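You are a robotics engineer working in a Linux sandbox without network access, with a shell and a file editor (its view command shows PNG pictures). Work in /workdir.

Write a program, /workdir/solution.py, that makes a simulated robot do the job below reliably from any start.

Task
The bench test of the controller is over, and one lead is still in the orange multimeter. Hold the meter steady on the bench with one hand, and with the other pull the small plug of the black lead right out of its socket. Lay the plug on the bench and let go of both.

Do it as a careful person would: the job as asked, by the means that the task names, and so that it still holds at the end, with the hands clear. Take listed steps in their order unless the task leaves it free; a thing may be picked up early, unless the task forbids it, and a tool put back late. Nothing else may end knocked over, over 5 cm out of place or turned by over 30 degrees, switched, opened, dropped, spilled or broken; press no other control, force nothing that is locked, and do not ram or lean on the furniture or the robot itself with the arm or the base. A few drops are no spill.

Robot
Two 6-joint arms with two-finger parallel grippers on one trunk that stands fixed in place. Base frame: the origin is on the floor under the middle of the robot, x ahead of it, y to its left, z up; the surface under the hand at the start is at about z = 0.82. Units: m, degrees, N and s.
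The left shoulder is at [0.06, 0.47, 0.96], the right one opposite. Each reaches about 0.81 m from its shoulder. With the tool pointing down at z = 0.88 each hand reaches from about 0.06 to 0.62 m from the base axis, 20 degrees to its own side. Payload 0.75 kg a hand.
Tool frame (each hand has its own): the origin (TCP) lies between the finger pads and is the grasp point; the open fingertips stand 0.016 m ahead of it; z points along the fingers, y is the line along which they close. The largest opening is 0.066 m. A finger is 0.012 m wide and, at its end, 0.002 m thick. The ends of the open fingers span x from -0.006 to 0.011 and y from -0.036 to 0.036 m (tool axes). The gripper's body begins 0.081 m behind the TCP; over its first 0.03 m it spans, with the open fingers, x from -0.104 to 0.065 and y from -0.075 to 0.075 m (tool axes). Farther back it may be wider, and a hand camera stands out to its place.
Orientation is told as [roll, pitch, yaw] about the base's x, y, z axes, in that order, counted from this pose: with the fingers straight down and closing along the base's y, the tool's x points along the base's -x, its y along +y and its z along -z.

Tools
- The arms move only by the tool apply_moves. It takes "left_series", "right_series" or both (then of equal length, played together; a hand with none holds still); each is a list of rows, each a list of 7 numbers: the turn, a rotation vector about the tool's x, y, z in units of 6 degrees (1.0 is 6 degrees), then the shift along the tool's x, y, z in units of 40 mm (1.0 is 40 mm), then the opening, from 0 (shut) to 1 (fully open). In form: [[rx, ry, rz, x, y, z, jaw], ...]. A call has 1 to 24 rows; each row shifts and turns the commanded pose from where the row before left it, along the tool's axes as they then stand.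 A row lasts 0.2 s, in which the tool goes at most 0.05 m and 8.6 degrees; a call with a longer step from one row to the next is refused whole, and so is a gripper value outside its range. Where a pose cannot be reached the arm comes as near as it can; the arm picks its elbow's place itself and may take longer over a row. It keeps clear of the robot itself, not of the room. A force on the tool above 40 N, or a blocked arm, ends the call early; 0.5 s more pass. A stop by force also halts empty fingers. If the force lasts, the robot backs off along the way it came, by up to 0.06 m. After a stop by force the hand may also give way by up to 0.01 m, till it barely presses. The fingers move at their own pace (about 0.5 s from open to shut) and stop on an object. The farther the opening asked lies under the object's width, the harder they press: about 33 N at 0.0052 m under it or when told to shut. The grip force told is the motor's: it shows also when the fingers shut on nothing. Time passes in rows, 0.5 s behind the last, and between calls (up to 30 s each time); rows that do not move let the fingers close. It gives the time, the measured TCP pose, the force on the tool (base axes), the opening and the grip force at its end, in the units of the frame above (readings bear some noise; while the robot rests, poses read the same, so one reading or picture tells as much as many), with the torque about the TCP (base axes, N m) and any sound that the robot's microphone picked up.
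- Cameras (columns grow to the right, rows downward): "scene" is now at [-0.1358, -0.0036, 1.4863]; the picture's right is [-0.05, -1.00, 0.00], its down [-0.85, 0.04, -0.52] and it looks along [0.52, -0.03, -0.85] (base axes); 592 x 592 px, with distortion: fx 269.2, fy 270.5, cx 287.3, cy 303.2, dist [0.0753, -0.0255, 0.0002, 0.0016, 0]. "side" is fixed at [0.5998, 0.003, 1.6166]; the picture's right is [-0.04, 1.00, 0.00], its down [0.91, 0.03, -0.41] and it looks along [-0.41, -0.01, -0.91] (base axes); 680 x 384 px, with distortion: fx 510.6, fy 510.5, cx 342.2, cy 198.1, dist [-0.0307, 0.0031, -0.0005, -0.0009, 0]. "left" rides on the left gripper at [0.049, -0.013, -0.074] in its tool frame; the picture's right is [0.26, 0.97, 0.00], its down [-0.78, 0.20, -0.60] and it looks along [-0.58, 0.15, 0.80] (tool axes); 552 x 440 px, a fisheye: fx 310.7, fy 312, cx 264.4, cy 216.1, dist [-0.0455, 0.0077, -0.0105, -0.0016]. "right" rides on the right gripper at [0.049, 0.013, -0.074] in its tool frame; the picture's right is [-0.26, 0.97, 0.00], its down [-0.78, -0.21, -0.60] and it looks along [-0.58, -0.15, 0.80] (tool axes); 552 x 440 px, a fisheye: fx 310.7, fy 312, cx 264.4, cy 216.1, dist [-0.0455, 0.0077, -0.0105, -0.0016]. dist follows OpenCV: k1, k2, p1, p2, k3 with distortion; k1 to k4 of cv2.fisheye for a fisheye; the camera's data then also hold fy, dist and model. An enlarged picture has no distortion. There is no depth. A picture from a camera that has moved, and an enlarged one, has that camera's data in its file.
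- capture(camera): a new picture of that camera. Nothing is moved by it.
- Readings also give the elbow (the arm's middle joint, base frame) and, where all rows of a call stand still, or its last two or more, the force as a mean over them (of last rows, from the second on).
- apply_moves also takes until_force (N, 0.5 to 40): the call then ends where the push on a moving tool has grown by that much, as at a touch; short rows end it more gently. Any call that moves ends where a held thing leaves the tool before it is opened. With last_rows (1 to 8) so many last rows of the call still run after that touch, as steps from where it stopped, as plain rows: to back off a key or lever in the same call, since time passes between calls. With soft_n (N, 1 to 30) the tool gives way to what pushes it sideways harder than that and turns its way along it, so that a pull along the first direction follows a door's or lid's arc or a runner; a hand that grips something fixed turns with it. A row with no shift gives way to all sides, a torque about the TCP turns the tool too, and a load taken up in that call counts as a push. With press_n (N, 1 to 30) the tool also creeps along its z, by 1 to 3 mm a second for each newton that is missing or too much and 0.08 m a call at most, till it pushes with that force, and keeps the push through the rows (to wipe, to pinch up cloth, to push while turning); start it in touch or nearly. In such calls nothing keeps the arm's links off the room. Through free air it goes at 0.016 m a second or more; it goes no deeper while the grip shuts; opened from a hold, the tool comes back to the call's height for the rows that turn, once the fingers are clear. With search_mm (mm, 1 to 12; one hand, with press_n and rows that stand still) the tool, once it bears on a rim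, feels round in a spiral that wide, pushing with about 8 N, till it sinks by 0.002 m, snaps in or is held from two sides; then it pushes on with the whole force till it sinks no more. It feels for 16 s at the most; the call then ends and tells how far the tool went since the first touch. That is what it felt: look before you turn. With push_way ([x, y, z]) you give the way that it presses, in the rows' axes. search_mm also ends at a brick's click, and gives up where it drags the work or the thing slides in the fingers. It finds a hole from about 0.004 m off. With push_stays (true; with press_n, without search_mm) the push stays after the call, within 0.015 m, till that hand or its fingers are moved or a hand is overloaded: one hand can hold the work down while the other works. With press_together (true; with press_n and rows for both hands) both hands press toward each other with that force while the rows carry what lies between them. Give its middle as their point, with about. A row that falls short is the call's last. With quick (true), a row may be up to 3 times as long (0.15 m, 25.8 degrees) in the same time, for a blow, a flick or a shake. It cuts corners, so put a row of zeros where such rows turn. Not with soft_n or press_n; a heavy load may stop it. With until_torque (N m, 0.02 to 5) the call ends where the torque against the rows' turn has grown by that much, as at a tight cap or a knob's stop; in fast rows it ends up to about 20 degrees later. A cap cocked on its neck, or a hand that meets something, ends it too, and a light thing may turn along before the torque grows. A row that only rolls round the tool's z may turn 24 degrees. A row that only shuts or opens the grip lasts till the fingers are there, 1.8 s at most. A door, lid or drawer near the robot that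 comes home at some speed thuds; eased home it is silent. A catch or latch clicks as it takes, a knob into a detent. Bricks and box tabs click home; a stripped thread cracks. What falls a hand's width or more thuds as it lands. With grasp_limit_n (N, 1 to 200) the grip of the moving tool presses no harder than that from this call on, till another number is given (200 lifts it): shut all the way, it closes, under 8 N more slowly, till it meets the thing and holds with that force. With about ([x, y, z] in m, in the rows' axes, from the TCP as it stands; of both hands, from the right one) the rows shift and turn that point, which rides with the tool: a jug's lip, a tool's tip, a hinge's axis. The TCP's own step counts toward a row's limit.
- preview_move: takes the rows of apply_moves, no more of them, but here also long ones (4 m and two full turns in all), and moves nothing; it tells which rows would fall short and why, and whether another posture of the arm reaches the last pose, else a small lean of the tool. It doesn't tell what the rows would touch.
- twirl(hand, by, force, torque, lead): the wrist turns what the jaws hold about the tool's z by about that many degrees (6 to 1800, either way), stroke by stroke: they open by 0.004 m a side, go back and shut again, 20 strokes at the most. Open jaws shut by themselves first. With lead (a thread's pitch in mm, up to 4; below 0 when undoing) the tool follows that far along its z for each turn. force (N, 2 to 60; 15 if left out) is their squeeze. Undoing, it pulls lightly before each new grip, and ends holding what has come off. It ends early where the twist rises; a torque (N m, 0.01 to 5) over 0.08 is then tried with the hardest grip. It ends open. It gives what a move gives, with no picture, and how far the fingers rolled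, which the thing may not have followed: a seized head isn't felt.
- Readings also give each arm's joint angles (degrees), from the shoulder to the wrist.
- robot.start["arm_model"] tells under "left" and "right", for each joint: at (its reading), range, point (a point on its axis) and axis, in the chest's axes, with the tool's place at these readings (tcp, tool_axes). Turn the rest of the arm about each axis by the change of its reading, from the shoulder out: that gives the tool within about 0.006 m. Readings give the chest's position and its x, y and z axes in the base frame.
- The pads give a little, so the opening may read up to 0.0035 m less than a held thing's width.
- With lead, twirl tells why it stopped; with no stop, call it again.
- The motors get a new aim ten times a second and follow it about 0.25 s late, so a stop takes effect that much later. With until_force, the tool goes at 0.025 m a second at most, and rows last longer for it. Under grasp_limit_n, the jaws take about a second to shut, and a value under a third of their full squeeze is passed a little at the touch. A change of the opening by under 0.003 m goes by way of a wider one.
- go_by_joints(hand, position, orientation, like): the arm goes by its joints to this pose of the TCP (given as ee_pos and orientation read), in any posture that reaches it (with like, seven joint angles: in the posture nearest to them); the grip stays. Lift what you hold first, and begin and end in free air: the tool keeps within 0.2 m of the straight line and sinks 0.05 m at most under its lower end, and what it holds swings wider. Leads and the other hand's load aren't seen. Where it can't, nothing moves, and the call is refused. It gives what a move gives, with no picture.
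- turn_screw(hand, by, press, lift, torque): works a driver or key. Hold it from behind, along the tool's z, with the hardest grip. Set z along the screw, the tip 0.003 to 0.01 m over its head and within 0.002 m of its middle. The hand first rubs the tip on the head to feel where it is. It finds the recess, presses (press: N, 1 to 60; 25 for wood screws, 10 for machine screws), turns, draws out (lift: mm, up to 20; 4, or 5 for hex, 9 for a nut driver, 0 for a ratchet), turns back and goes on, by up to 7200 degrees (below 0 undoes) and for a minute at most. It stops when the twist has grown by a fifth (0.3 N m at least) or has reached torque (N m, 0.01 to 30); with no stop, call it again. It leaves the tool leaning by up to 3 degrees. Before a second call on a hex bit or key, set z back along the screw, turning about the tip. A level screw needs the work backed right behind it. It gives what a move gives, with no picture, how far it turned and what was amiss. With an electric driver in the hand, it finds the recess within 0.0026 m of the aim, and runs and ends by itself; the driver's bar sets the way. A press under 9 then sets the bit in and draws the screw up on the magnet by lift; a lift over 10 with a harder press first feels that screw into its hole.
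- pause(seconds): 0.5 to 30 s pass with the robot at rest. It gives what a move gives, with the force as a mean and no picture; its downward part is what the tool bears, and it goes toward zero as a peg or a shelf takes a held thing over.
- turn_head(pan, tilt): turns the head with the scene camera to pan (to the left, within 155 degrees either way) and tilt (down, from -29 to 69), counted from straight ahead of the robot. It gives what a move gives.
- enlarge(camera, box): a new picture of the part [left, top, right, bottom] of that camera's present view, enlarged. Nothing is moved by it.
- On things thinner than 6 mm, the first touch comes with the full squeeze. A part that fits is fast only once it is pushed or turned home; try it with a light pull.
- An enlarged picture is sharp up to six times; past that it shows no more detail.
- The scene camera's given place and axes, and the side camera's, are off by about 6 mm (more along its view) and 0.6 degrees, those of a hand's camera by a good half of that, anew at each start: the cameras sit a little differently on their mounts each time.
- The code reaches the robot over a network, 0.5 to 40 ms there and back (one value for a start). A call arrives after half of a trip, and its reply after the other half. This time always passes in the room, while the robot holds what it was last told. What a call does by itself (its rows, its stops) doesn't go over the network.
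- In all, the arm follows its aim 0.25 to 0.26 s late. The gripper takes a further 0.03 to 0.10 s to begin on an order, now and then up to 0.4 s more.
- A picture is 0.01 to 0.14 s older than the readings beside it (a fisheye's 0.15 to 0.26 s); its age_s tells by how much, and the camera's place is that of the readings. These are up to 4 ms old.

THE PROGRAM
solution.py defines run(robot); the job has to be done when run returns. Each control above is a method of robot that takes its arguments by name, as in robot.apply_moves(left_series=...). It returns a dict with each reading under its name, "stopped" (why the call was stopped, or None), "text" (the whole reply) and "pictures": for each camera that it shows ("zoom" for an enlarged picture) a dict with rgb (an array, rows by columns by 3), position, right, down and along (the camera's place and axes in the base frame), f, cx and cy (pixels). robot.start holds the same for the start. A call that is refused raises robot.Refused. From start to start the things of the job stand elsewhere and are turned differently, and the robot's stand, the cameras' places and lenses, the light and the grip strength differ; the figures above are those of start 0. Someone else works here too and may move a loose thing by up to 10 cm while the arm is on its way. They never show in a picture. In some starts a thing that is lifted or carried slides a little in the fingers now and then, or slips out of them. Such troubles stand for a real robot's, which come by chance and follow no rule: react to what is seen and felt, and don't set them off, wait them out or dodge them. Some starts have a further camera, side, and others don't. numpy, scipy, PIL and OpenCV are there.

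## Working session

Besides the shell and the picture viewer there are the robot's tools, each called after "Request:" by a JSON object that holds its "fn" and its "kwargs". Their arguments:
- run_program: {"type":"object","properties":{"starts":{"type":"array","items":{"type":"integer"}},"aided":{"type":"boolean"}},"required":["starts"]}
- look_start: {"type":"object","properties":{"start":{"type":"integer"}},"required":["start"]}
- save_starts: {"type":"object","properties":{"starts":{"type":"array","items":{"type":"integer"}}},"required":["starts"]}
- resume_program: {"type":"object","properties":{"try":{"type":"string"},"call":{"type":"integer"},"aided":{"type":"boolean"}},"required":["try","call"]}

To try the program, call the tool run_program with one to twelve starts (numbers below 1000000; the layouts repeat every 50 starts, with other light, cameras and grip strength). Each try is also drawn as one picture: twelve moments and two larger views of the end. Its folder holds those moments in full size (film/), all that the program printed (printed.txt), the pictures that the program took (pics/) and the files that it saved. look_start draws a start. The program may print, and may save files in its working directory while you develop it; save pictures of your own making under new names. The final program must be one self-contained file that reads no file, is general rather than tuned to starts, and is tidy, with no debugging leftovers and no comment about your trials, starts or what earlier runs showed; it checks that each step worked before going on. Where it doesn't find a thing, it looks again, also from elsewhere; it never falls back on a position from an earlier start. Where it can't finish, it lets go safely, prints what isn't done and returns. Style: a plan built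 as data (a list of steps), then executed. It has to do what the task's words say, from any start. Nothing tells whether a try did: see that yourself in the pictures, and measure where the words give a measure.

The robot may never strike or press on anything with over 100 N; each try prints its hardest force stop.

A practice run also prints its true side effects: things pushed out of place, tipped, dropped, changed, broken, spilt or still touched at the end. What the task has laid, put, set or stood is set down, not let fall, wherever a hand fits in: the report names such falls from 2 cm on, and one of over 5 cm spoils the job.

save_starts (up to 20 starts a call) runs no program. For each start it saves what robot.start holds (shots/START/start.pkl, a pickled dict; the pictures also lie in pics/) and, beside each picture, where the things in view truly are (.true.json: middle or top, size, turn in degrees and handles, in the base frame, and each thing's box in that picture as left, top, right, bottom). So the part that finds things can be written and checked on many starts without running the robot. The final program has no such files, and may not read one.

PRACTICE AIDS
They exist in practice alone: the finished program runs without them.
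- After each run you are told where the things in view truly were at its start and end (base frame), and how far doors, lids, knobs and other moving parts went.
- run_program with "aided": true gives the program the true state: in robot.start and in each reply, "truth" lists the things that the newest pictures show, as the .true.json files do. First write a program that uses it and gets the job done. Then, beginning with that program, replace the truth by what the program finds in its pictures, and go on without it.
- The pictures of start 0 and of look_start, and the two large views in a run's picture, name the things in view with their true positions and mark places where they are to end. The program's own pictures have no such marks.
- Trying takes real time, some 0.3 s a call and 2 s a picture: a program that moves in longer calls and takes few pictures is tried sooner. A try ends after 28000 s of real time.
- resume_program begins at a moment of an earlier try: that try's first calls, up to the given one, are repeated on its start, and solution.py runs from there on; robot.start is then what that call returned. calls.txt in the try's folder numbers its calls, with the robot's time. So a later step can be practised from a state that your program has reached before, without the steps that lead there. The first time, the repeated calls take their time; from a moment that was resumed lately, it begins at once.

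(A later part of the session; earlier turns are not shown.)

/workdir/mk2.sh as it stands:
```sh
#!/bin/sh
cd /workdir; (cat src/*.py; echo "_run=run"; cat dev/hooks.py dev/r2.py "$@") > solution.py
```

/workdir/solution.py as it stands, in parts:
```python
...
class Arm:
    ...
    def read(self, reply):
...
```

```bash
cd /workdir && cat src/a_head.py src/b_vision.py
```

```text
"""Unplug the black test lead from the multimeter and lay its plug on the bench."""
import copy
import itertools

import cv2
import numpy as np
from scipy.ndimage import distance_transform_edt, map_coordinates
from scipy.optimize import minimize
from scipy.spatial.distance import cdist
from scipy.spatial.transform import Rotation

UP = np.array([0.0, 0.0, 1.0])
HANDS = ("left", "right")
BENCH_Z = 0.82
BENCH_MIDDLE = (0.42, 0.03)

# The meter's frame: origin in the middle of its face, y toward the display, z up.
FACE_HEIGHT = 0.030
METER_HALF = np.array([0.037, 0.067])
SOCKET = np.array([0.0, -0.046, 0.0])
DIAL = np.array([0.0, -0.007, 0.0])
# The plug's place is the point of its axis that lies in the face when it is seated; its pin ends below that.
PLUG_RADIUS = 0.005
PIN_DEPTH = 0.004


# ---------------------------------------------------------------- geometry

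def turn(rotvec):
    return Rotation.from_rotvec(rotvec).as_matrix()


def rotvec(matrix):
    return Rotation.from_matrix(matrix).as_rotvec()


def unit(v):
    return v / np.linalg.norm(v, axis=-1, keepdims=True)


class Pose:
    """A place p and axes R (as columns)."""

    def __init__(self, p, R):
        self.p, self.R = np.asarray(p, float), np.asarray(R, float)

    def __call__(self, points):
        return np.asarray(points) @ self.R.T + self.p

    def __matmul__(self, other):
        return Pose(self(other.p), self.R @ other.R)

    def __add__(self, twist):
        """Shifted by twist[:3] and turned by twist[3:], both in the outer frame."""
        return Pose(self.p + twist[:3], turn(twist[3:]) @ self.R)

    def __sub__(self, other):
        return np.r_[self.p - other.p, rotvec(self.R @ other.R.T)]

    def shifted(self, shift):
        return Pose(self.p + shift, self.R)

    def inverse(self):
        return Pose(-self.R.T @ self.p, self.R.T)


def turned(pose, pivot, spins):
    """A pose turned about a pivot by each of these rotation vectors, given in degrees."""
    return [Pose(pivot + spin @ (pose.p - pivot), spin @ pose.R) for spin in turn(np.radians(spins))]


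def yawed(pose, angles):
    return turned(pose, pose.p, np.outer(angles, UP))


class View:
    """A picture with its lens and its camera's pose."""

    def __init__(self, picture):
        self.rgb = picture["rgb"].astype(np.float32)
        axes = np.column_stack([picture[k] for k in ("right", "down", "along")])
        self.pose = Pose(picture["position"], turn(rotvec(axes)))
        self.focal = np.array([picture["f"], picture.get("fy", picture["f"])])
        self.centre = np.array([picture["cx"], picture["cy"]])
        self.dist = np.array(picture.get("dist", np.zeros(5)))
        self.fisheye = picture.get("model") == "fisheye"
        self.usable = np.ones(self.rgb.shape[:2], np.float32)

    def project(self, points):
        x, y, z = np.moveaxis((points - self.pose.p) @ self.pose.R, -1, 0)
        off_axis = np.hypot(x, y) + 1e-9
        angle = np.arctan2(off_axis, z)
        if self.fisheye:
            scale = angle * np.polyval([*self.dist[::-1], 1], angle ** 2) / off_axis
            u, v = x * scale, y * scale
        else:
            k1, k2, p1, p2, k3 = self.dist
            x, y = x / np.maximum(z, 1e-6), y / np.maximum(z, 1e-6)
            r2 = x * x + y * y
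            scale = np.polyval([k3, k2, k1, 1], r2)
            u = x * scale + 2 * p1 * x * y + p2 * (r2 + 2 * x * x)
            v = y * scale + 2 * p2 * x * y + p1 * (r2 + 2 * y * y)
        pixels = np.stack([u, v], -1) * self.focal + self.centre
        return np.where((angle < (1.25 if self.fisheye else 1.0))[..., None], pixels, -1e3)

    def sample(self, points):
        """The colours at a grid of points, and where these are in plain view."""
        pixels = self.project(points).astype(np.float32)
        colours = cv2.remap(self.rgb, pixels, None, cv2.INTER_LINEAR)
        return colours, (cv2.remap(self.usable, pixels, None, cv2.INTER_LINEAR) > 0.99).astype(np.float32)


# ---------------------------------------------------------------- finding the meter

# The print on the face, in mm: text, left, right, middle height, letter height.
LABELS = [("Durravane", -23.1, 3.9, 56.5, 3.9), ("DM 40", 7.2, 23.1, 56.5, 3.9),
          ("OFF", -5.2, 5.0, 17.7, 3.9), ("200V", -24.0, -13.4, 8.8, 3.4),
          ("OHM", 15.9, 26.2, 5.2, 3.4), ("20V", -29.3, -18.9, -11.4, 4.1),
          ("DC VOLTS", -28.0, -9.0, -27.2, 2.9), ("CONTINUITY", 6.4, 28.2, -27.2, 2.7),
          ("10A", -24.5, -16.5, -36.8, 3.4), ("COM", -7.8, 2.5, -36.8, 3.4),
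          ("V OHM", 11.5, 26.1, -36.8, 3.4), ("600 V MAX", -17.6, 2.0, -56.4, 2.9),
          ("FUSED", 4.6, 17.5, -56.4, 2.9)]
DRAWN_HALF = np.array([0.048, 0.078])
DRAWN_STEP = 0.000125
LEAD_HEIGHT = 0.014
LEAD_TRACED = 0.15


def draw_meter():
    """The meter as seen from above, on a patch of bench."""
    x, y = np.moveaxis(grid(DRAWN_HALF, DRAWN_STEP)[..., :2] * 1000, -1, 0)
    from_dial = np.hypot(x, y + 7)
    from_tick = from_dial * np.abs(np.sin(12 * np.arctan2(y + 7, x))) / 12
    from_socket = np.hypot(np.abs(x) - 19, y + 46)
    white = np.array([235, 235, 235])
    image = np.full((*x.shape, 3), (160, 125, 92), np.float32)
    for area, colour in [
            ((np.abs(x) < 37) & (np.abs(y) < 67), (230, 145, 25)),
            ((np.abs(x) < 31) & (np.abs(y) < 61.5), (75, 75, 78)),
            ((np.abs(x) < 23.6) & (np.abs(y - 39.35) < 9.55), (140, 142, 125)),
            ((np.abs(x) < 26.6) & (np.abs(y + 33) < 0.6), (215, 115, 105)),
            (np.abs(from_dial - 17.45) < 0.45, white),
            ((np.abs(from_dial - 18.9) < 1.3) & (from_tick < 0.45), white),
            (from_socket < 4.2, (160, 65, 65)),
            (np.hypot(x, y + 46) < 5, (35, 35, 35))]:
        image[area] = colour
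    for text, left, right, middle, height in LABELS:
        ink = cv2.putText(np.zeros((120, 800), np.uint8), text, (20, 90), cv2.FONT_HERSHEY_SIMPLEX, 3, 255, 14)
        u, v, w, h = cv2.boundingRect(ink)
        rows, columns = np.abs(y[:, 0] - middle) < height / 2, (x[0] > left) & (x[0] < right)
        ink = cv2.resize(ink[v:v + h, u:u + w], (columns.sum(), rows.sum()), interpolation=cv2.INTER_AREA)
        area = np.ix_(rows, columns)
        image[area] += (white - image[area]) * (ink[::-1, :, None] / 255)
    return image


def grid(half, step):
    """Points of the plane z = 0; rows go along y, columns along x."""
    nx, ny = np.round(2 * np.asarray(half) / step).astype(int)
    x, y = np.meshgrid((np.arange(nx) - (nx - 1) / 2) * step, (np.arange(ny) - (ny - 1) / 2) * step)
    return np.stack([x, y, np.zeros_like(x)], -1)


def smooth(values, weight, sigma):
    total = cv2.GaussianBlur(weight, (0, 0), sigma, borderType=cv2.BORDER_CONSTANT)
    return cv2.GaussianBlur(values * weight, (0, 0), sigma, borderType=cv2.BORDER_CONSTANT) / (total + 1e-4)


def brightness(colours):
    return np.log(colours.max(-1) + 25)


def band(values, weight, fine, coarse):
    return (smooth(values, weight, fine) - smooth(values, weight, coarse)) * weight


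class MeterModel:
    """Finds the meter's pose in a picture by matching it with a drawing."""

    def __init__(self):
        self.drawing = draw_meter()

    def drawn(self, step):
        return cv2.resize(self.drawing, grid(DRAWN_HALF, step).shape[1::-1], interpolation=cv2.INTER_AREA)

    def match(self, view, meter, reach, step):
        """Slides the drawing over the plane of a guess: the best score and pose."""
        def features(colours, seen):
            orange = (colours[..., 0] - colours[..., 2]) / (colours.max(-1) + 25)
            return np.dstack([band(c, seen, 0.7, 0.012 / step) for c in (brightness(colours), 1.5 * orange)])

        def slide(image, pattern):
            return cv2.matchTemplate(image, pattern, cv2.TM_CCORR)

        drawn = self.drawn(step)
        whole = np.ones(drawn.shape[:2], np.float32)
        pattern = features(drawn, whole)
        margin = np.ceil(reach / step) * step
        colours, seen = view.sample(meter(grid(DRAWN_HALF + margin, step)))
        image = features(colours, seen)
        energy = (pattern ** 2).sum(-1)
        covered = np.maximum(slide(seen, energy), 0.4 * energy.sum())
        score = slide(image, pattern) / np.sqrt((np.maximum(slide((image ** 2).sum(-1), whole), 0) + 1) * covered)
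        _, best, _, place = cv2.minMaxLoc(score)
        return best, Pose(meter([*(np.array(place) * step - margin), 0]), meter.R)

    def search(self, view, guesses, reach, step):
        """The matches for all guesses, the best first."""
        found = sorted((self.match(view, g, reach, step) for g in guesses), key=lambda m: -m[0])
        return [pose for _, pose in found]

    def fit(self, view, meter, tilt_free=True):
        """Aligns the print on the face; gives the pose and the share of the print that agrees."""
        for step, fine, rounds in ((0.002, 1.0, 8), (0.001, 1.3, 8), (0.001, 0.8, 6)):
            points = grid(DRAWN_HALF, step)
            x, y = points[..., 0], points[..., 1]
            flat = (np.abs(x) < 0.0295) & (np.abs(y) < 0.0595) & (np.hypot(x, y + 0.007) > 0.0145)
            flat &= np.hypot(x, y - SOCKET[1]) > 0.006
            drawn = brightness(self.drawn(step))
            for _ in range(rounds):
                colours, seen = view.sample(meter(points))
                seen = seen * flat
                if seen.sum() < 0.15 * flat.sum():
                    return meter, 0.0
                image, pattern = (band(c, seen, fine, 3 * fine) for c in (brightness(colours), drawn))
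                image_size, pattern_size = (np.sqrt(smooth(c * c, seen, 4 * fine) + 2e-4) for c in (image, pattern))
                image, pattern = image / image_size, pattern / pattern_size
                agreement = np.clip(smooth(image * pattern, seen, 3 * fine), 0, 1)
                inner = cv2.erode(seen, np.ones((3, 3), np.uint8)) > 0
                # A point of the face that moves seems to slide along the line of sight.
                sight = points[inner] - meter.inverse()(view.pose.p)
                dy, dx = (g[inner] for g in np.gradient((image + pattern) / 2, step))
                slope = np.column_stack([dx, dy, -(dx * sight[:, 0] + dy * sight[:, 1]) / sight[:, 2]])
                rates = np.hstack([slope, np.cross(points[inner], slope)])
                if not tilt_free:
                    rates[:, 2:5] = 0
                weighted = rates.T * agreement[inner] ** 2
                damping = np.diag([1e5, 1e5, 1e5, 2e3, 2e3, 2e3])
                change = np.linalg.solve(weighted @ rates + damping, weighted @ (pattern - image)[inner])
                meter = meter @ Pose(change[:3], turn(change[3:]))
        detail = band(drawn, flat.astype(np.float32), fine, 3 * fine) ** 2
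        return meter, float((detail * seen)[agreement > 0.6].sum() / detail.sum())

    def locate(self, view, guesses, reach, tries=2, tilt_free=True):
        """The best fit within this reach of the guesses, of which the first is the likeliest."""
        starts = guesses[:1] + self.search(view, guesses, reach, 0.002)[:tries]
        return max((self.fit(view, start, tilt_free) for start in starts), key=lambda fit: fit[1])


def clear_of_lead(view, meter, places):
    """For places between the dial and the display: 1 where no lead runs near, down to 0 where one does."""
    points = grid([0.021, 0.010], 0.001) + [0, 0.031, 0]
    shade = view.sample(meter(points))[0].max(-1)
    lead = points[shade < 0.68 * np.median(shade, axis=1, keepdims=True)]
    return 1 - np.minimum((cdist(places, lead) < 0.012).sum(1) / 20, 1)


def behind_meter(view, meter, points, margin):
    """Whether the meter, made wider by a margin, hides these points from the camera."""
    sight = meter.inverse()(view.pose.p) - points
    depth = np.maximum(-points[..., 2:], 0)
    return np.min([from_case(points + sight * share * depth / sight[..., 2:]) for share in (0, 0.5, 1)], axis=0) < margin


def bare_bench(view, meter):
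    """Spots of the bench round the plug's end of the meter, each with its distance from the nearest lead,
    and from the nearest bulky thing or edge."""
    step = 0.001
    points = grid([0.18, 0.15], step) + SOCKET - FACE_HEIGHT * UP
    in_view = ~behind_meter(view, meter, points, 0.007)
    colours, seen = view.sample(meter(points))
    tones = np.log(cv2.GaussianBlur(colours, (0, 0), 1.5) + 10)
    wood = (seen > 0) & in_view & (tones[..., 0] > tones[..., 2] + 0.2)
    tones -= np.median(tones[wood if wood.any() else seen > 0], axis=0)
    light = tones.mean(-1)
    taken = ((np.abs(light) > 0.42) | (np.abs(tones - light[..., None]).max(-1) > 0.15)) & in_view
    bulky = cv2.morphologyEx(taken.astype(np.uint8), cv2.MORPH_OPEN, cv2.getStructuringElement(cv2.MORPH_ELLIPSE, (9, 9))) > 0
    wanted = (points[..., 1] < -0.01) & (from_case(points) > 0.02) & (np.linalg.norm(points - SOCKET, axis=-1) < 0.125)
    wanted &= (np.indices(wanted.shape) % 7 == 0).all(0)
    return zip(points[wanted], *(distance_transform_edt(~area)[wanted] * step for area in (taken, bulky)))


def trace_lead(view, meter, plug):
    """The course of the lead's first LEAD_TRACED metres: the darkest smooth line that starts at the plug."""
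    step, bends = 0.005, np.radians(np.linspace(-28, 28, 9))
    paths, ways, costs = np.array([[plug + [0, -step, LEAD_HEIGHT]]]), np.array([-np.pi / 2]), np.zeros(1)
    for length in np.arange(step, LEAD_TRACED, step):
        paths, ways = np.repeat(paths, len(bends), 0), (ways[:, None] + bends).ravel()
        ahead = np.column_stack([np.cos(ways), np.sin(ways), 0 * ways])
        ends = paths[:, -1] + step * ahead
        ends[:, 2] = np.interp(length, [0.015, 0.11], [plug[2] + LEAD_HEIGHT, 0.002 - FACE_HEIGHT])
        across = np.cross(ahead, UP)[:, None] * [[-0.004], [0], [0.004]]
        left, middle, right = brightness(view.sample(meter(ends[:, None] + across))[0]).T
        costs = (costs[:, None] + bends ** 2).ravel() + middle - np.minimum(left, right)
        order = np.argsort(costs)
        apart = np.unique(np.round(np.column_stack([ends[:, :2] / 0.001, ways / 0.2]))[order], axis=0, return_index=True)[1]
        keep = order[np.sort(apart)[:300]]
        paths, ways, costs = np.concatenate([paths, ends[:, None]], 1)[keep], ways[keep], costs[keep]
    return paths[0]


class PlugFinder:
    """Finds the plug by what has grown darker since a picture that showed it in its socket."""

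    def __init__(self, view, meter):
        toward = unit((meter.inverse()(view.pose.p) - SOCKET) * [1, 1, 0])
        rim = np.array([turn(angle * UP) @ toward for angle in np.radians(np.arange(-180, 180, 15))])
        heights = np.linspace(0.003, 0.017, 7)[:, None, None] * UP
        self.flank = (PLUG_RADIUS * rim[rim @ toward > 0.6] + heights).reshape(-1, 3)
        outline = view.project(meter(SOCKET + 1.3 * PLUG_RADIUS * rim + heights)).reshape(-1, 2)
        face_colour = np.median(view.sample(meter(grid([0.028, 0.003], 0.001) + [0, 0.023, 0]))[0], axis=(0, 1))
        self.view, self.meter = copy.deepcopy(view), meter
        cv2.fillConvexPoly(self.view.rgb, cv2.convexHull(outline.round().astype(np.int32)), face_colour.tolist())

    def find(self, view, meter, last_felt):
        """Where the plug stands, in the meter's frame: in the socket, on the face or on the bench; None if unseen."""
        places = grid([0.09, 0.09], 0.002).reshape(-1, 3) + last_felt * [1, 1, 0]
        places[:, 2] = PIN_DEPTH + np.where(from_case(places) < 0, 0.002, -FACE_HEIGHT)
        places = np.vstack([SOCKET, places])
        flanks = places[:, None] + self.flank
        (now, seen), (before, seen_before) = view.sample(meter(flanks)), self.view.sample(self.meter(flanks))
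        darkening = np.clip(np.log((before.max(-1) + 5) / (now.max(-1) + 5)), -0.8, 0.8)
        hidden = behind_meter(view, meter, flanks, 0) & (flanks[..., 2] < 0)
        scores = (darkening * seen * seen_before * ~hidden).mean(1)
        scores[0] += 0.13
        best = np.argmax(scores - 2 * np.linalg.norm(places - last_felt, axis=1))
        return places[best] if scores[best] > 0.4 else None
```

```bash
cd /workdir && cat src/c_fingers.py src/d_arm.py src/e_rig.py src/f_plan.py
```

```text
# ---------------------------------------------------------------- the fingers in a hand's own camera

MAX_OPENING = 0.066
TIP = np.array([0.0032, 0.0, 0.0164])
# One finger in the tool frame, y counted from its pad: the outline that the camera sees, and its root.
FINGER_OUTLINE = np.array([[14.3, 15.1, -14], [8.1, 2.2, 16.4], [8.1, 0, 16.4], [-1.8, 0, 16.4], [-12.6, 3, -14]]) / 1000
FINGER_ROOT = np.array([[19, 5, -34], [19, 23, -34], [28, 6, -44], [28, 26, -44], [28, 7, -56], [28, 27, -56],
                        [-28, 7, -56], [-28, 27, -56]]) / 1000


def on_finger(points, side, opening):
    return (points + [0, opening / 2, 0]) * [1, side, 1]


def on_fingers(points, opening):
    return np.vstack([on_finger(points, side, opening) for side in (1, -1)])


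def seat_camera(view, opening):
    """The camera's pose in the tool frame, shifted till the fingers' outline lies on their edges."""
    edges = [(a + (b - a) * share, b - a, side)
             for side in (1, -1) for i in (0, 2, 3)
             for a, b in [on_finger(FINGER_OUTLINE[i:i + 2], side, opening)]
             for share in np.linspace(0.15, 0.9, 12)]
    points, ways, sides = (np.array(column) for column in zip(*edges))
    along = unit(view.project(points + 0.01 * ways) - view.project(points))
    outward = np.column_stack([-along[:, 1], along[:, 0]]) * sides[:, None]

    def rises(shifts, image, gap):
        pixels = view.project(points - np.reshape(shifts, (-1, 1, 3)))
        outer, inner = (map_coordinates(image, np.moveaxis(pixels + way * gap * outward, -1, 0)[::-1], order=1)
                        for way in (1, -1))
        return outer - inner

    wide, sharp = cv2.GaussianBlur(brightness(view.rgb), (0, 0), 2.5), cv2.GaussianBlur(view.rgb.max(-1), (0, 0), 1)
    shifts = np.array(list(itertools.product(np.arange(-0.012, 0.0121, 0.0015), repeat=3)))
    shift = shifts[rises(shifts, wide, 3).mean(-1).argmax()]
    shift = minimize(lambda s: -rises(s, sharp, 1).mean(), shift, method="Nelder-Mead",
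                     options=dict(initial_simplex=shift + np.vstack([np.zeros(3), 0.001 * np.eye(3)]), xatol=2e-5)).x
    return view.pose.shifted(shift), (rises(shift, wide, 3) > 0.25).mean()


def hide_fingers(view, tool, opening):
    """Marks the fingers, and the rim of the lens, as not in plain view."""
    corners = np.vstack([FINGER_OUTLINE, FINGER_ROOT])
    shares = np.linspace(0, 1, 7)[:, None, None, None]
    body = (corners[:, None] * shares + corners[None] * (1 - shares)).reshape(-1, 3)
    for side in (1, -1):
        pixels = view.project(tool(on_finger(body, side, opening)))
        cv2.fillConvexPoly(view.usable, cv2.convexHull(pixels[pixels[:, 0] > -999].astype(np.int32)), 0)
    rows, columns = np.indices(view.usable.shape)
    view.usable[np.hypot(columns - view.centre[0], rows - view.centre[1]) > view.focal[0]] = 0
    view.usable = cv2.erode(view.usable, np.ones((5, 5), np.uint8))


# ---------------------------------------------------------------- the arms

FINGERS_DOWN = np.diag([-1.0, 1.0, -1.0])
# From the waist to the wrist: how stiffly each joint follows its aim (N m per radian).
JOINT_STIFFNESS = np.array([60.0, 135.0, 165.0, 30.0, 40.0, 30.0])
# How far the shoulder's aim must run back before the shoulder follows it upward.
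SHOULDER_SLACK = np.radians(2.0)
SLOW, BRISK = 0.007, 0.022


class Trouble(Exception):
    """A step did not work."""


def leaning(azimuth, lean):
    """Tool axes with the fingers leaning toward an azimuth and closing level."""
    return turn(azimuth * UP) @ turn([0, -lean, 0]) @ FINGERS_DOWN


def tip_at(place, axes):
    """The tool's pose with the fingertips at a place."""
    return Pose(place - axes @ TIP, axes)


def between(start, end, count):
    return [start + (end - start) * (i + 1) / count for i in range(count)]


def rows_for(twist, pace):
    return int(np.ceil(max(np.linalg.norm(twist[:3]) / pace, np.linalg.norm(twist[3:]) / min(4 * pace, 0.1))))


class Arm:
    """One arm: its kinematics, its readings, and the pose that it was last told to take.

    The readings are off: self.shift is how far the fingertips truly lie from them, self.spin how the hand is turned.
    """

    def __init__(self, name, start):
        self.name = name
        self.side = 1 if name == "left" else -1
        self.aside = np.array([0.0, self.side, 0.0])
        model = start["arm_model"][name]
        chest = Pose(start["chest position"], np.transpose(start["chest axes"]))
        self.joints = [i for i, axis in enumerate(model["axis"]) if np.any(axis)]
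        self.points = chest(model["point"])[self.joints]
        self.axes = unit(np.array(model["axis"])[self.joints] @ chest.R.T)
        self.model_angles = np.radians(model["at"])[self.joints]
        self.model_tool = chest @ Pose(model["tcp"], turn(rotvec(np.transpose(model["tool_axes"]))))
        self.shoulder = self.points[1]
        self.lengths = np.linalg.norm(np.diff([*self.points[[1, 2, 4]], self.model_tool.p], axis=0), axis=1)
        self.read(start)
        self.jaw = 1.0
        self.aim, self.rising, self.sinking_lag = self.tool, False, 0.0
        self.calibrate(self.tool)

    def read(self, reply):
        name = self.name
        spin = Rotation.from_euler("xyz", reply[name + "_orientation"], degrees=True).as_matrix()
        self.tool = Pose(reply[name + "_ee_pos"], spin @ FINGERS_DOWN)
        self.tip = self.tool(TIP)
        self.angles = np.radians(reply[name + "_joint angles"])[self.joints]
        self.opening = reply[name + "_grip_width"]
        self.force = np.array(reply.get(name + "_mean force", reply[name + "_ft_force"]))

    def calibrate(self, true_tool):
        self.shift, self.spin = true_tool(TIP) - self.tip, true_tool.R @ self.tool.R.T

    @property
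    def true_tool(self):
        return tip_at(self.tip + self.shift, self.spin @ self.tool.R)

    def reading_at(self, true_tool):
        return tip_at(true_tool(TIP) - self.shift, self.spin.T @ true_tool.R)

    def kinematics(self, angles):
        """The tool's pose at these joint angles, and its twist per radian of each joint."""
        link, points, axes = Pose(np.zeros(3), np.eye(3)), [], []
        for point, axis, change in zip(self.points, self.axes, angles - self.model_angles):
            points.append(link(point))
            axes.append(link.R @ axis)
            spin = turn(axis * change)
            link = link @ Pose(point - spin @ point, spin)
        tool = link @ self.model_tool
        return tool, np.hstack([np.cross(axes, tool.p - points), axes]).T

    def twist_for(self, change):
        """The tool's twist for a change of the joint angles."""
        return self.kinematics(self.angles + change)[0] - self.kinematics(self.angles)[0]

    def take_up_slack(self, twist):
        """The twist that uses up the shoulder's slack, where this move makes the shoulder turn back."""
        shoulder_rate = np.linalg.pinv(self.kinematics(self.angles)[1], rcond=1e-3)[1]
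        change, lag = shoulder_rate @ twist, shoulder_rate @ (self.aim - self.tool)
        if abs(change) < np.radians(0.2) or (change < 0) == self.rising:
            return np.zeros(6)
        self.rising = not self.rising
        if self.rising:
            self.sinking_lag = min(lag, np.radians(0.6))
        return self.twist_for(np.eye(6)[1] * (-SHOULDER_SLACK if self.rising else self.sinking_lag - lag))

    def give_under(self, force):
        """The twist by which the aim has to run ahead for the fingertips to push with this force."""
        rates = self.kinematics(self.angles)[1]
        return self.twist_for(rates.T @ np.r_[force, np.cross(self.tool.R @ TIP, force)] / JOINT_STIFFNESS)

    def posture(self, tool):
        """For a pose of the tool: the elbow's bend, and how far the wrist bends downward."""
        upper, fore, hand = self.lengths
        reach = tool([0, 0, -hand]) - self.shoulder
        span = np.linalg.norm(reach)
        bend = np.arccos(np.clip((span ** 2 - upper ** 2 - fore ** 2) / (2 * upper * fore), -1, 1))
        slope = np.arcsin(reach[2] / span) - bend / 2
        above_forearm = np.cos(slope) * UP - np.sin(slope) * unit(reach * [1, 1, 0])
        return bend, np.arcsin(-tool.R[:, 2] @ above_forearm)

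    def rows_through(self, aims):
        rows = []
        for aim in aims:
            step = self.aim.inverse() @ aim
            rows.append([*(np.degrees(rotvec(step.R)) / 6).tolist(), *(step.p / 0.04).tolist(), float(self.jaw)])
            self.aim = aim
        return rows


class Rig:
    """The robot: both arms and the cameras."""

    def __init__(self, robot):
        self.robot = robot
        self.arms = [Arm(name, robot.start) for name in HANDS]
        self.mounts = {}

    def note(self, reply):
        for arm in self.arms:
            arm.read(reply)

    def play(self, twists, pace=SLOW, rest=3):
        """Changes the arms' aims by these twists, all at once, and lets the arms come to rest; tells of a stop."""
        slacks = {arm: arm.take_up_slack(twist) for arm, twist in twists.items()}
        lead_in = max(rows_for(slack, BRISK) for slack in slacks.values())
        count = max(rows_for(twist, pace) for twist in twists.values())
        paths = {}
        for arm, twist in twists.items():
            start = arm.aim + slacks[arm]
            paths[arm] = between(arm.aim, start, lead_in) + between(start, start + twist, count) + [start + twist] * rest
        for first in range(0, lead_in + count + rest, 24):
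            reply = self.robot.apply_moves(**{arm.name + "_series": arm.rows_through(path[first:first + 24])
                                              for arm, path in paths.items()})
            self.note(reply)
            if reply["stopped"]:
                for arm in self.arms:
                    arm.aim, arm.rising = arm.tool, False
                return reply["stopped"]
        return None

    def move(self, targets, pace=SLOW):
        """Takes tools straight toward these poses; each comes to rest a little off its own."""
        for _ in range(3):
            stopped = self.play({arm: target - arm.tool for arm, target in targets.items()}, pace)
            if not stopped:
                return
            pace = SLOW / 2
        raise Trouble(stopped)

    def settle(self, arm, target, tolerance):
        """Moves till the fingertips are where they are meant to be."""
        for _ in range(10):
            self.move({arm: target})
            if np.linalg.norm(arm.tip - target(TIP)) < tolerance:
                return
            if not -0.022 < arm.aim.p[2] - arm.tool.p[2] < 0.045:
                break
        raise Trouble(f"the {arm.name} hand does not get to its place")

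    def push(self, arm, force):
        """Adds this force to what the fingertips push with."""
        stopped = self.play({arm: arm.give_under(force)})
        if stopped:
            raise Trouble(stopped)

    def touch_down(self, arm):
        """Lowers a hand in small steps till it follows no further."""
        heights = [arm.tip[2]]
        while len(heights) < 3 or heights[-3] - heights[-1] > 0.0035:
            if self.play({arm: np.r_[-0.005 * UP, 0, 0, 0]}):
                return
            heights.append(arm.tip[2])

    def relax(self, arm):
        """Ends a push without moving the hand."""
        arm.rising = arm.aim.p[2] < arm.tool.p[2]
        self.play({arm: arm.tool - arm.aim})
        arm.rising = False

    def pause(self, arm):
        self.play({arm: np.zeros(6)}, rest=6)

    def set_jaw(self, arm, opening):
        arm.jaw = opening / MAX_OPENING
        self.pause(arm)

    def hand_view(self, arm):
        """A picture from a hand's camera; the camera's seat is taken from the best sight of the fingers so far."""
        view = View(self.robot.capture(camera=arm.name)["pictures"][arm.name])
        mount, trust = self.mounts.get(arm, (None, -1))
        if trust < 0.95:
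            view.pose = arm.tool.inverse() @ view.pose
            mount, trust = max((mount, trust), seat_camera(view, arm.opening), key=lambda seat: seat[1])
            self.mounts[arm] = mount, trust
        view.pose = arm.true_tool @ mount
        hide_fingers(view, arm.true_tool, arm.opening)
        return view

    def seat_cameras(self):
        for arm in self.arms:
            self.hand_view(arm)

    def scene_view(self):
        return View(self.robot.capture(camera="scene")["pictures"]["scene"])

    def scene_zoom(self, scene, place, radius=0.17):
        """An enlarged picture of the bench round a place."""
        half = int(max(radius * scene.focal[0] / np.linalg.norm(place - scene.pose.p), 49))
        u, v = np.clip(scene.project(place), half, np.array(scene.rgb.shape[1::-1]) - half).astype(int).tolist()
        return View(self.robot.enlarge(camera="scene", box=[u - half, v - half, u + half, v + half])["pictures"]["zoom"])


# ---------------------------------------------------------------- choosing where the hands go
# Poses are planned in the meter's frame, so that each hand can follow the meter with its own camera.

GRIP_HEIGHT = 0.007
GRIP_DEPTH = 0.003
LIFT = 0.017
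WIDE = 0.028
# The right hand as balls in its tool frame (x, y, z, radius), in mm.
FINGER_BALLS = np.array([(3, 1, 8, 8), (1, 6, -10, 14), (1, 13, -32, 20), (2, 17, -55, 26), (0, 17, -72, 20)]) / 1000
BODY_BALLS = np.array([*((0, y, -92, 22) for y in (-62, -37, -12, 12, 37, 62)),
                       *((x, y, z, 19) for x, z in ((-97, -115), (-79, -123)) for y in (-10, 10)),
                       (53, 13, -86, 14), (-50, 0, -128, 20), (-10, 0, -120, 36), (0, 0, -155, 36), (0, 0, -195, 40)]) / 1000
RADII = np.r_[BODY_BALLS[:, 3], FINGER_BALLS[:, 3], FINGER_BALLS[:, 3]]
FINGER_EDGES = np.linspace(FINGER_OUTLINE[[1, 2, 3]], [*FINGER_ROOT[[1, 0]], FINGER_OUTLINE[4]], 12).reshape(-1, 3)
PRESS_POINTS = np.array([(x, y, 0) for y in (22, 28, 34) for x in (0, -10, 10, -20, 20)]) / 1000


def balls(arm, tool, opening):
    return tool(np.vstack([BODY_BALLS[:, :3] * [1, -arm.side, 1], on_fingers(FINGER_BALLS[:, :3], opening)]))


def outside(sideways, upward):
    """The distance from a body, given how far a point lies beyond its side and above its top."""
    return np.hypot(np.maximum(sideways, 0), np.maximum(upward, 0)) + np.minimum(np.maximum(sideways, upward), 0)


def from_case(points):
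    return outside(*np.moveaxis(np.abs(points[..., :2]) - METER_HALF, -1, 0))


def room_for(arm, tool, opening, on_face):
    """The least gap from the fingers to the dial or the case, and from the hand's body to the meter or the bench."""
    def gaps(points, with_case):
        dial = outside(np.linalg.norm((points - DIAL)[:, :2], axis=1) - 0.017, points[:, 2] - 0.010)
        return np.minimum(dial, outside(from_case(points), points[:, 2] - 0.002)) if with_case else dial

    body = balls(arm, tool, opening)[:len(BODY_BALLS)]
    return (gaps(tool(on_fingers(FINGER_EDGES, opening)), not on_face).min(),
            (np.minimum(gaps(body, True), body[:, 2] + FACE_HEIGHT) - BODY_BALLS[:, 3]).min())


def short_of(value, wanted, least):
    """A cost: 0 from the wanted value on, 1 at the least that will do, and steep beyond that."""
    share = np.maximum((wanted - value) / (wanted - least), 0)
    return share ** 2 + 30 * np.maximum(share - 1, 0)


def pose_cost(arm, meter, tool, opening, on_face=True):
    bend, wrist = np.degrees(arm.posture(meter @ tool))
    finger_room, body_room = room_for(arm, tool, opening, on_face)
    return (2 * short_of(bend, 60, 32) + short_of(wrist, 25, 4)
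            + short_of(finger_room, 0.010 if on_face else 0.020, 0.005) + short_of(body_room, 0.025, 0.008))


def stances(arm, meter, place):
    """Ways for a hand to come at a place: the tool's axes, their lean, and a cost for reaching round."""
    way = place - meter.inverse()(arm.shoulder)
    return [(leaning(np.arctan2(way[1], way[0]) + np.radians(swing), np.radians(lean)), lean, (swing / 45) ** 2)
            for swing in range(-56, 57, 7) for lean in range(10, 59, 4)]


def heading(axes):
    """The level direction in which the fingers lean."""
    return np.cross(axes[:, 1], UP)


def backed_off(tool, height):
    """The pose at this height on a hand's way in."""
    return tool.shifted(height * (UP - 0.6 * heading(tool.R)))


def grips(arm, meter, plug):
    """Poses with the plug between the fingertips and the lead running along their gap, with their costs."""
    for axes, lean, cost in stances(arm, meter, plug):
        tool = tip_at([*plug[:2], GRIP_HEIGHT] + GRIP_DEPTH * heading(axes), axes)
        lead_to_jaws = np.degrees(np.arccos(min(abs(axes[1, 1]), 1)))
        yield cost + short_of(lead_to_jaws, 78, 35) + short_of(-lean, -26, -54) + pose_cost(arm, meter, tool, WIDE), tool


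def presses(arm, meter, clear):
    """Poses with the shut fingertips on the face, with their costs: there the pull has little leverage, and no lead lies."""
    for point, share in zip(PRESS_POINTS, clear):
        leverage = ((METER_HALF - SOCKET[:2] * np.sign(point[:2])) / (METER_HALF - np.abs(point[:2]))).max()
        point_cost = 0.7 * leverage + 10 * abs(point[0]) + 3 * (1 - share)
        for axes, lean, cost in stances(arm, meter, point):
            tool = Pose(point - axes @ FINGER_OUTLINE[2], axes)
            yield point_cost + cost + short_of(-lean, -38, -60) + pose_cost(arm, meter, tool, 0), tool


def cheapest_first(options):
    return sorted(options, key=lambda option: option[0])


def way_out(tool, aside):
    """The poses by which the plug's hand leaves a place: straight up, then toward its own side."""
    return [tool.shifted(shift) for shift in (0 * UP, 0.02 * UP, 0.04 * UP, 0.075 * UP + 0.04 * aside)]


def swept(arm, meter, tools):
    """For each of these poses, the hand's balls all along its way out."""
    return np.array([[balls(arm, pose, WIDE) for pose in way_out(tool, arm.aside @ meter.R)] for tool in tools])


def crowding(holder, press, ways):
    """The cost of each of these ways for how near it comes to the holding hand."""
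    gaps = (cdist(balls(holder, press, 0), ways.reshape(-1, 3)) - RADII[:, None]).min(0).reshape(*ways.shape[:-1]) - RADII
    return 2 * short_of(gaps.min((1, 2)), 0.038, 0.014)


def best_pair(arms, meter, plug, clear):
    """The cheapest choice of holding hand, pulling hand, press and grip that leaves room between the hands."""
    least, best = 30, None
    for holder, puller in itertools.permutations(arms):
        grip_costs, grip_tools = zip(*cheapest_first(grips(puller, meter, plug)))
        ways = swept(puller, meter, grip_tools)
        for press_cost, press in cheapest_first(presses(holder, meter, clear)):
            count = np.searchsorted(grip_costs, least - press_cost)
            if count == 0:
                break
            costs = press_cost + crowding(holder, press, ways[:count]) + grip_costs[:count]
            if costs.min() < least:
                least, best = costs.min(), (holder, puller, press, grip_tools[costs.argmin()])
    if best is None:
        raise Trouble("the hands cannot both get at the meter")
    return best


def best_carry(holder, puller, meter, press, grip, plug, lead, spots):
    """The shift that takes the plug to bare bench close by, clear of the meter and the other hand.

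    The lead is stiff, so the plug had best swing round it, and neither pull nor push it along.
    """
    chord = np.linalg.norm(lead[-1] - lead[0])
    give = 0.022 + 0.4 * max(LEAD_TRACED - chord, 0)

    def options():
        for spot, from_leads, from_bulk in spots:
            carry = spot + PIN_DEPTH * UP - plug
            stretch = np.linalg.norm(lead[-1] - lead[0] - carry) - chord
            yield (2 * short_of(from_leads, 0.028, 0.008) + 2 * short_of(from_bulk, 0.055, 0.020) + short_of(from_case(spot), 0.042, 0.020)
                   + (np.linalg.norm(carry) / 0.08) ** 2 + (max(stretch, -0.6 * stretch) / give) ** 2
                   + pose_cost(puller, meter, grip.shifted(carry), WIDE, on_face=False)), carry

    costs, carries = zip(*cheapest_first(options()))
    for share in ([1, 1, 1], [0.5, 0.5, 0]):
        costs = costs + crowding(holder, press, swept(puller, meter, [grip.shifted(carry * share) for carry in carries]))
    return carries[np.argmin(costs)]
```

```bash
cd /workdir && cat src/g_job.py src/z_run.py; cat dev/r2.py dev/drop.py
```

```text
# ---------------------------------------------------------------- the job

PARKING_HEIGHT = 1.04
HOVER = 0.06
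HOLD_FORCE = 13.0
PULL_STEP, PULL_LIMIT = 1.5, 20.0


class Job:
    """The steps of the job, and what they know."""

    def __init__(self, robot):
        self.rig = Rig(robot)
        self.model = MeterModel()
        self.holder, self.puller = self.rig.arms
        self.plug = self.last_felt = SOCKET
        self.plug_touched = self.done = False

    def park(self, *arms):
        for arm in arms:
            arm.jaw = 1.0
        self.rig.move({arm: Pose([0.27, 0.32 * arm.side, PARKING_HEIGHT], FINGERS_DOWN) for arm in arms}, BRISK)

    def see_meter(self):
        """Searches the scene camera's picture for the meter; tells whether it is there."""
        self.scene = self.rig.scene_view()
        middle = Pose([*BENCH_MIDDLE, BENCH_Z + FACE_HEIGHT], np.eye(3))
        guess = self.model.search(self.scene, yawed(middle, range(0, 360, 10)), 0.36, 0.004)[0]
        self.zoom = self.rig.scene_zoom(self.scene, guess(SOCKET))
        self.meter, quality = self.model.locate(self.zoom, yawed(guess, [0, -5, 5, 175, 180, 185]), 0.02, tilt_free=False)
        return quality > 0.35

    def see_plug(self):
        if not self.plug_touched:
            self.finder = PlugFinder(self.zoom, self.meter)
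        self.plug = self.finder.find(self.zoom, self.meter, self.last_felt)
        return self.plug is not None

    def check_unmoved(self):
        self.zoom = self.rig.scene_zoom(self.scene, self.meter(SOCKET))
        meter, quality = self.model.locate(self.zoom, yawed(self.meter, range(0, 360, 5)), 0.12, tilt_free=False)
        if quality > 0.35 and np.linalg.norm(meter(SOCKET) - self.meter(SOCKET)) > 0.005:
            raise Trouble("the meter has been moved")

    def sight(self, arm, pose):
        """Brings a hand over its place and learns from that hand's own camera how it truly stands."""
        arm.calibrate(arm.tool)
        self.reach(arm, backed_off(pose, HOVER + 0.03), BRISK)
        for height, back in ((HOVER, 0), (HOVER, 0.03), (HOVER + 0.025, 0.02)):
            self.reach(arm, backed_off(pose, height).shifted(-back * heading(pose.R)))
            guesses = turned(self.meter, arm.tip, list(itertools.product((0, -6, 6, -12, 12), repeat=3)))
            seen, quality = self.model.locate(self.rig.hand_view(arm), guesses, 0.045, tries=8)
            if quality > 0.42:
                arm.calibrate(self.meter @ seen.inverse() @ arm.true_tool)
                return
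        raise Trouble(f"the {arm.name} camera does not see the meter where it was")

    def glance(self, arm):
        """Follows the meter with a hand's camera; tells whether it was seen well, and near its last place."""
        seen, quality = self.model.locate(self.rig.hand_view(arm), [self.meter], 0.006)
        found = quality > 0.25 and np.linalg.norm(seen.p - self.meter.p) < 0.008
        if found:
            arm.calibrate(self.meter @ seen.inverse() @ arm.true_tool)
        return found

    def reach(self, arm, pose, pace=SLOW):
        self.rig.move({arm: arm.reading_at(self.meter @ pose)}, pace)

    def tip_miss(self, arm, pose):
        return self.meter.inverse()(arm.true_tool(TIP)) - pose(TIP)

    def home_in(self, arm, pose, tolerance):
        """Moves and looks in turn till the fingertips are at their place."""
        for _ in range(5):
            self.rig.settle(arm, arm.reading_at(self.meter @ pose), tolerance)
            self.glance(arm)
            if np.linalg.norm(self.tip_miss(arm, pose)) < tolerance:
                return
        raise Trouble(f"the {arm.name} hand does not come to rest at its place")

    def holds_plug(self):
        return 0.004 < self.puller.opening < 0.024

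    def check_held(self):
        if not self.holds_plug():
            raise Trouble("the plug is not between the fingers")
        self.last_felt = self.plug + (self.puller.tool.p - self.grasp.p) @ self.meter.R

    def survey(self):
        self.park(*self.rig.arms)
        for pan in (None, 0, 20, -20):
            if pan is not None:
                self.rig.robot.turn_head(pan=pan, tilt=50)
            if self.see_meter() and self.see_plug():
                self.done = self.plug[2] < 0
                return
        raise Trouble("the meter or its plug is not to be seen")

    def choose_places(self):
        clear = clear_of_lead(self.zoom, self.meter, PRESS_POINTS)
        self.holder, self.puller, self.press, self.grip = best_pair(self.rig.arms, self.meter, self.plug, clear)

    def sight_plug(self):
        self.rig.seat_cameras()
        self.sight(self.puller, self.grip)
        self.park(self.puller)
        self.check_unmoved()

    def choose_spot(self):
        self.carry = best_carry(self.holder, self.puller, self.meter, self.press, self.grip, self.plug,
                                trace_lead(self.zoom, self.meter, self.plug), bare_bench(self.zoom, self.meter))

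    def hold_meter(self):
        arm = self.holder
        arm.jaw = 0.0
        self.sight(arm, self.press)
        self.check_unmoved()
        self.reach(arm, backed_off(self.press, 0.035))
        self.glance(arm)
        self.home_in(arm, backed_off(self.press, 0.014), 0.003)
        self.reach(arm, self.press.shifted(-0.003 * UP))
        self.rig.push(arm, -HOLD_FORCE * UP)
        if np.linalg.norm(self.tip_miss(arm, self.press)) > 0.007:
            raise Trouble("the fingers do not bear on the meter's face")

    def grip_plug(self):
        arm = self.puller
        _, near, above, aside = way_out(self.grip, arm.aside @ self.meter.R)
        arm.jaw = WIDE / MAX_OPENING
        self.reach(arm, aside, BRISK)
        self.reach(arm, above)
        if not self.glance(arm):
            raise Trouble("the meter is no longer where it was")
        self.home_in(arm, near, 0.0025)
        self.plug_touched = True
        self.home_in(arm, self.grip, 0.0025)
        self.rig.set_jaw(arm, 0)
        self.grasp = arm.tool
        self.check_held()

    def pull_plug(self):
        arm = self.puller
        for _ in range(int(PULL_LIMIT / PULL_STEP)):
            self.rig.push(arm, PULL_STEP * UP)
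            self.check_held()
            if arm.tool.p[2] - self.grasp.p[2] > 0.012:
                break
        self.rig.pause(arm)
        self.glance(arm)
        if self.tip_miss(arm, self.grip)[2] < 0.008:
            raise Trouble("the plug does not come out")

    def lay_plug(self):
        arm = self.puller
        rest = self.grasp.shifted(self.meter.R @ self.carry)
        over = rest.shifted((LIFT - self.carry[2]) * UP)
        self.rig.settle(arm, arm.tool.shifted((over.p - arm.tool.p) * UP), 0.004)
        for pose in [*between(arm.tool, over, 2), rest.shifted(0.014 * UP)]:
            self.check_held()
            self.rig.move({arm: pose})
        self.check_held()
        self.rig.touch_down(arm)
        self.check_held()
        if arm.tool.p[2] - rest.p[2] > 0.016:
            raise Trouble("the plug does not get down to the bench")

    def release_plug(self):
        arm = self.puller
        self.rig.relax(arm)
        self.rig.set_jaw(arm, WIDE)
        for pose in way_out(arm.tool, arm.aside)[2:]:
            self.rig.move({arm: pose})
        self.park(arm)

    def release_meter(self):
        arm = self.holder
        self.rig.relax(arm)
        self.rig.move({arm: backed_off(arm.tool, HOVER)})
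        self.park(arm)

    def check_result(self):
        self.survey()
        if not self.done:
            raise Trouble("the plug is still on the meter")

    def withdraw(self):
        """Sets down what is held, lets go and takes both hands away."""
        if self.holds_plug():
            self.rig.touch_down(self.puller)
        for arm, release in ((self.puller, self.release_plug), (self.holder, self.release_meter)):
            if arm.tool.p[2] < PARKING_HEIGHT - 0.04:
                try:
                    release()
                except Trouble as trouble:
                    print(f"The {arm.name} hand is not clear: {trouble}.")


PLAN = [("find the meter and its plug", Job.survey),
        ("choose the places for the hands", Job.choose_places),
        ("sight the plug with the hand's camera", Job.sight_plug),
        ("choose a bare spot on the bench", Job.choose_spot),
        ("hold the meter down", Job.hold_meter),
        ("grip the plug", Job.grip_plug),
        ("pull the plug out", Job.pull_plug),
        ("lay the plug on the bench", Job.lay_plug),
        ("let go of the plug", Job.release_plug),
        ("let go of the meter", Job.release_meter),
        ("see that the plug is on the bench", Job.check_result)]
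ATTEMPTS = 5


def run(robot):
    """Goes through the plan; after any trouble it lets go and begins anew from what it then sees."""
    job = Job(robot)
    for _ in range(ATTEMPTS):
        for index, (name, step) in enumerate(PLAN):
            try:
                step(job)
            except (Trouble, robot.Refused) as trouble:
                print(f"Could not {name}: {trouble}.")
                job.withdraw()
                break
            if job.done:
                print("The plug is out and on the bench, and both hands are clear.")
                return
    print("Not done: " + "; ".join(name for name, _ in PLAN[index:]) + ".")
OVERRIDE={}
_Job=Job; _PLAN=PLAN
def run(robot):
    global Job,PLAN
    robot=Spy(robot); job=_Job(robot); rig=job.rig; F=open('log.txt','w'); looks=[]; cur=[None,'']
    def P(*a): print(*a,file=F,flush=True)
    ol,op,ov=job.model.locate,rig.play,rig.hand_view
    def hv(arm): cur[0]=arm; return ov(arm)
    def tp():
        pl=robot.truth.get('black test lead plug'); return tmeter(robot).inverse()(pl['centre'])*1e3 if pl else ''
    def locate(view,gs,*a,**k):
        guess=gs[0]; m,q=ol(view,gs,*a,**k); t=robot.truth; arm=cur[0] if view.fisheye else None
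        P('   look',robot.n,arm.name[0] if arm else 'scene','q %.2f'%q,'d',(m-guess)*MM,'tip',m.inverse()(arm.true_tool(TIP))*1e3 if arm else '','plug',tp())
        looks.append(dict(step=cur[1],n=robot.n,arm=arm and arm.name,jpg=cv2.imencode('.png',view.rgb.astype(np.uint8))[1],usable=np.packbits(view.usable>0.5),pose=(view.pose.p,view.pose.R),focal=view.focal,centre=view.centre,dist=view.dist,fisheye=view.fisheye,guess=(guess.p,guess.R),fit=(m.p,m.R),q=q,tool=arm and (arm.true_tool.p,arm.true_tool.R),opening=arm and arm.opening,truth=dict(t)))
        return m,q
    def play(tw,*a,**k):
        r=op(tw,*a,**k); mt=robot.truth.get('multimeter',{})
        for x in tw: P('   play',robot.n,x.name[0],'tip',(job.meter.inverse()(x.true_tool(TIP)) if hasattr(job,'meter') else x.tip)*1e3,'lag',(x.aim-x.tool)[:3]*1e3,'F',x.force.round(),'w %.1f'%(x.opening*1e3),'up' if x.rising else '',r or '','METERTILT %s'%mt['tilt'] if mt.get('tilt') else '')
        return r
    job.model.locate=locate; rig.play=play; rig.hand_view=hv
    def wrap(name,f):
        def g(job):
            cur[1]=name; P(name,robot.n)
            try: (OVERRIDE.get(name) or f)(job)
            except Trouble as e: P('TROUBLE',e); raise
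            t=robot.truth; pl=t.get('black test lead plug',{})
            if t: P('   truth meter',np.array(t['multimeter']['centre'])*1e3,t['multimeter']['yaw'],'plug',np.array(pl.get('centre',[0]))*1e3,pl.get('tilt'))
            if name.startswith(('find','see')): P('   plug found',job.plug*1e3,'felt',job.last_felt*1e3)
            if name.startswith('choose a'):
                for n,T in (('press',job.press),('grip',job.grip),('rest',job.grip.shifted(job.carry))): P('  ',n,T(TIP)*1e3,'lean',np.degrees(np.arccos(-T.R[2,2])).round(),'az',np.degrees(np.arctan2(T.R[1,2],T.R[0,2])).round())
                P('   holder',job.holder.name,{a.name:round(float(v[1]),2) for a,v in rig.mounts.items()})
        return name,g
    PLAN=[wrap(*s) for s in _PLAN]; Job=lambda r: job
    try: _run(robot)
    finally: pickle.dump(looks,open('looks.pkl','wb'))
DROPPED=[]
def drop(job):
    if DROPPED: return _Job.lay_plug(job)
    DROPPED.append(1)
    arm=job.puller; k=int(abs(job.meter.p[0])*1e4)%4
    share=[0,0.2,0.4,0.8][k]; print('drop share',share)
    if share:
        over=job.grasp.shifted(job.meter.R@job.carry*[1,1,0]+LIFT*UP)
        job.rig.move({arm:arm.tool+(over-arm.tool)*share})
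    job.check_held()
    job.rig.set_jaw(arm,0.014); job.rig.set_jaw(arm,0); job.check_held()
OVERRIDE['lay the plug on the bench']=drop
```

```bash
cd /workdir && ./mk2.sh && python -c "import ast;ast.parse(open('solution.py').read())" && cat dev/hooks.py
```

```text
import pickle
def lying_meter(xy, yaw): return Pose([xy[0], xy[1], BENCH_Z + FACE_HEIGHT], turn(yaw * UP))
LOG=[]
class Spy:
    def __init__(s,robot): s._r=robot; s.start=robot.start; s.Refused=robot.Refused; s.truth={t['name']:t for t in robot.start.get('truth',[])}; s.n=0
    def __getattr__(s,k):
        f=getattr(s._r,k)
        def g(**a):
            r=f(**a); s.n+=1
            if "left_ee_pos" in r and k not in ("capture","enlarge"): s.last=r
            for t in r.get('truth',[]): s.truth[t['name']]=t
            return r
        return g
np.set_printoptions(precision=1,suppress=True,linewidth=200)
MM=np.array([1e3,1e3,1e3,57.3,57.3,57.3])
def tmeter(r): t=r.truth['multimeter']; return lying_meter(t['centre'],np.radians(t['yaw']))
```

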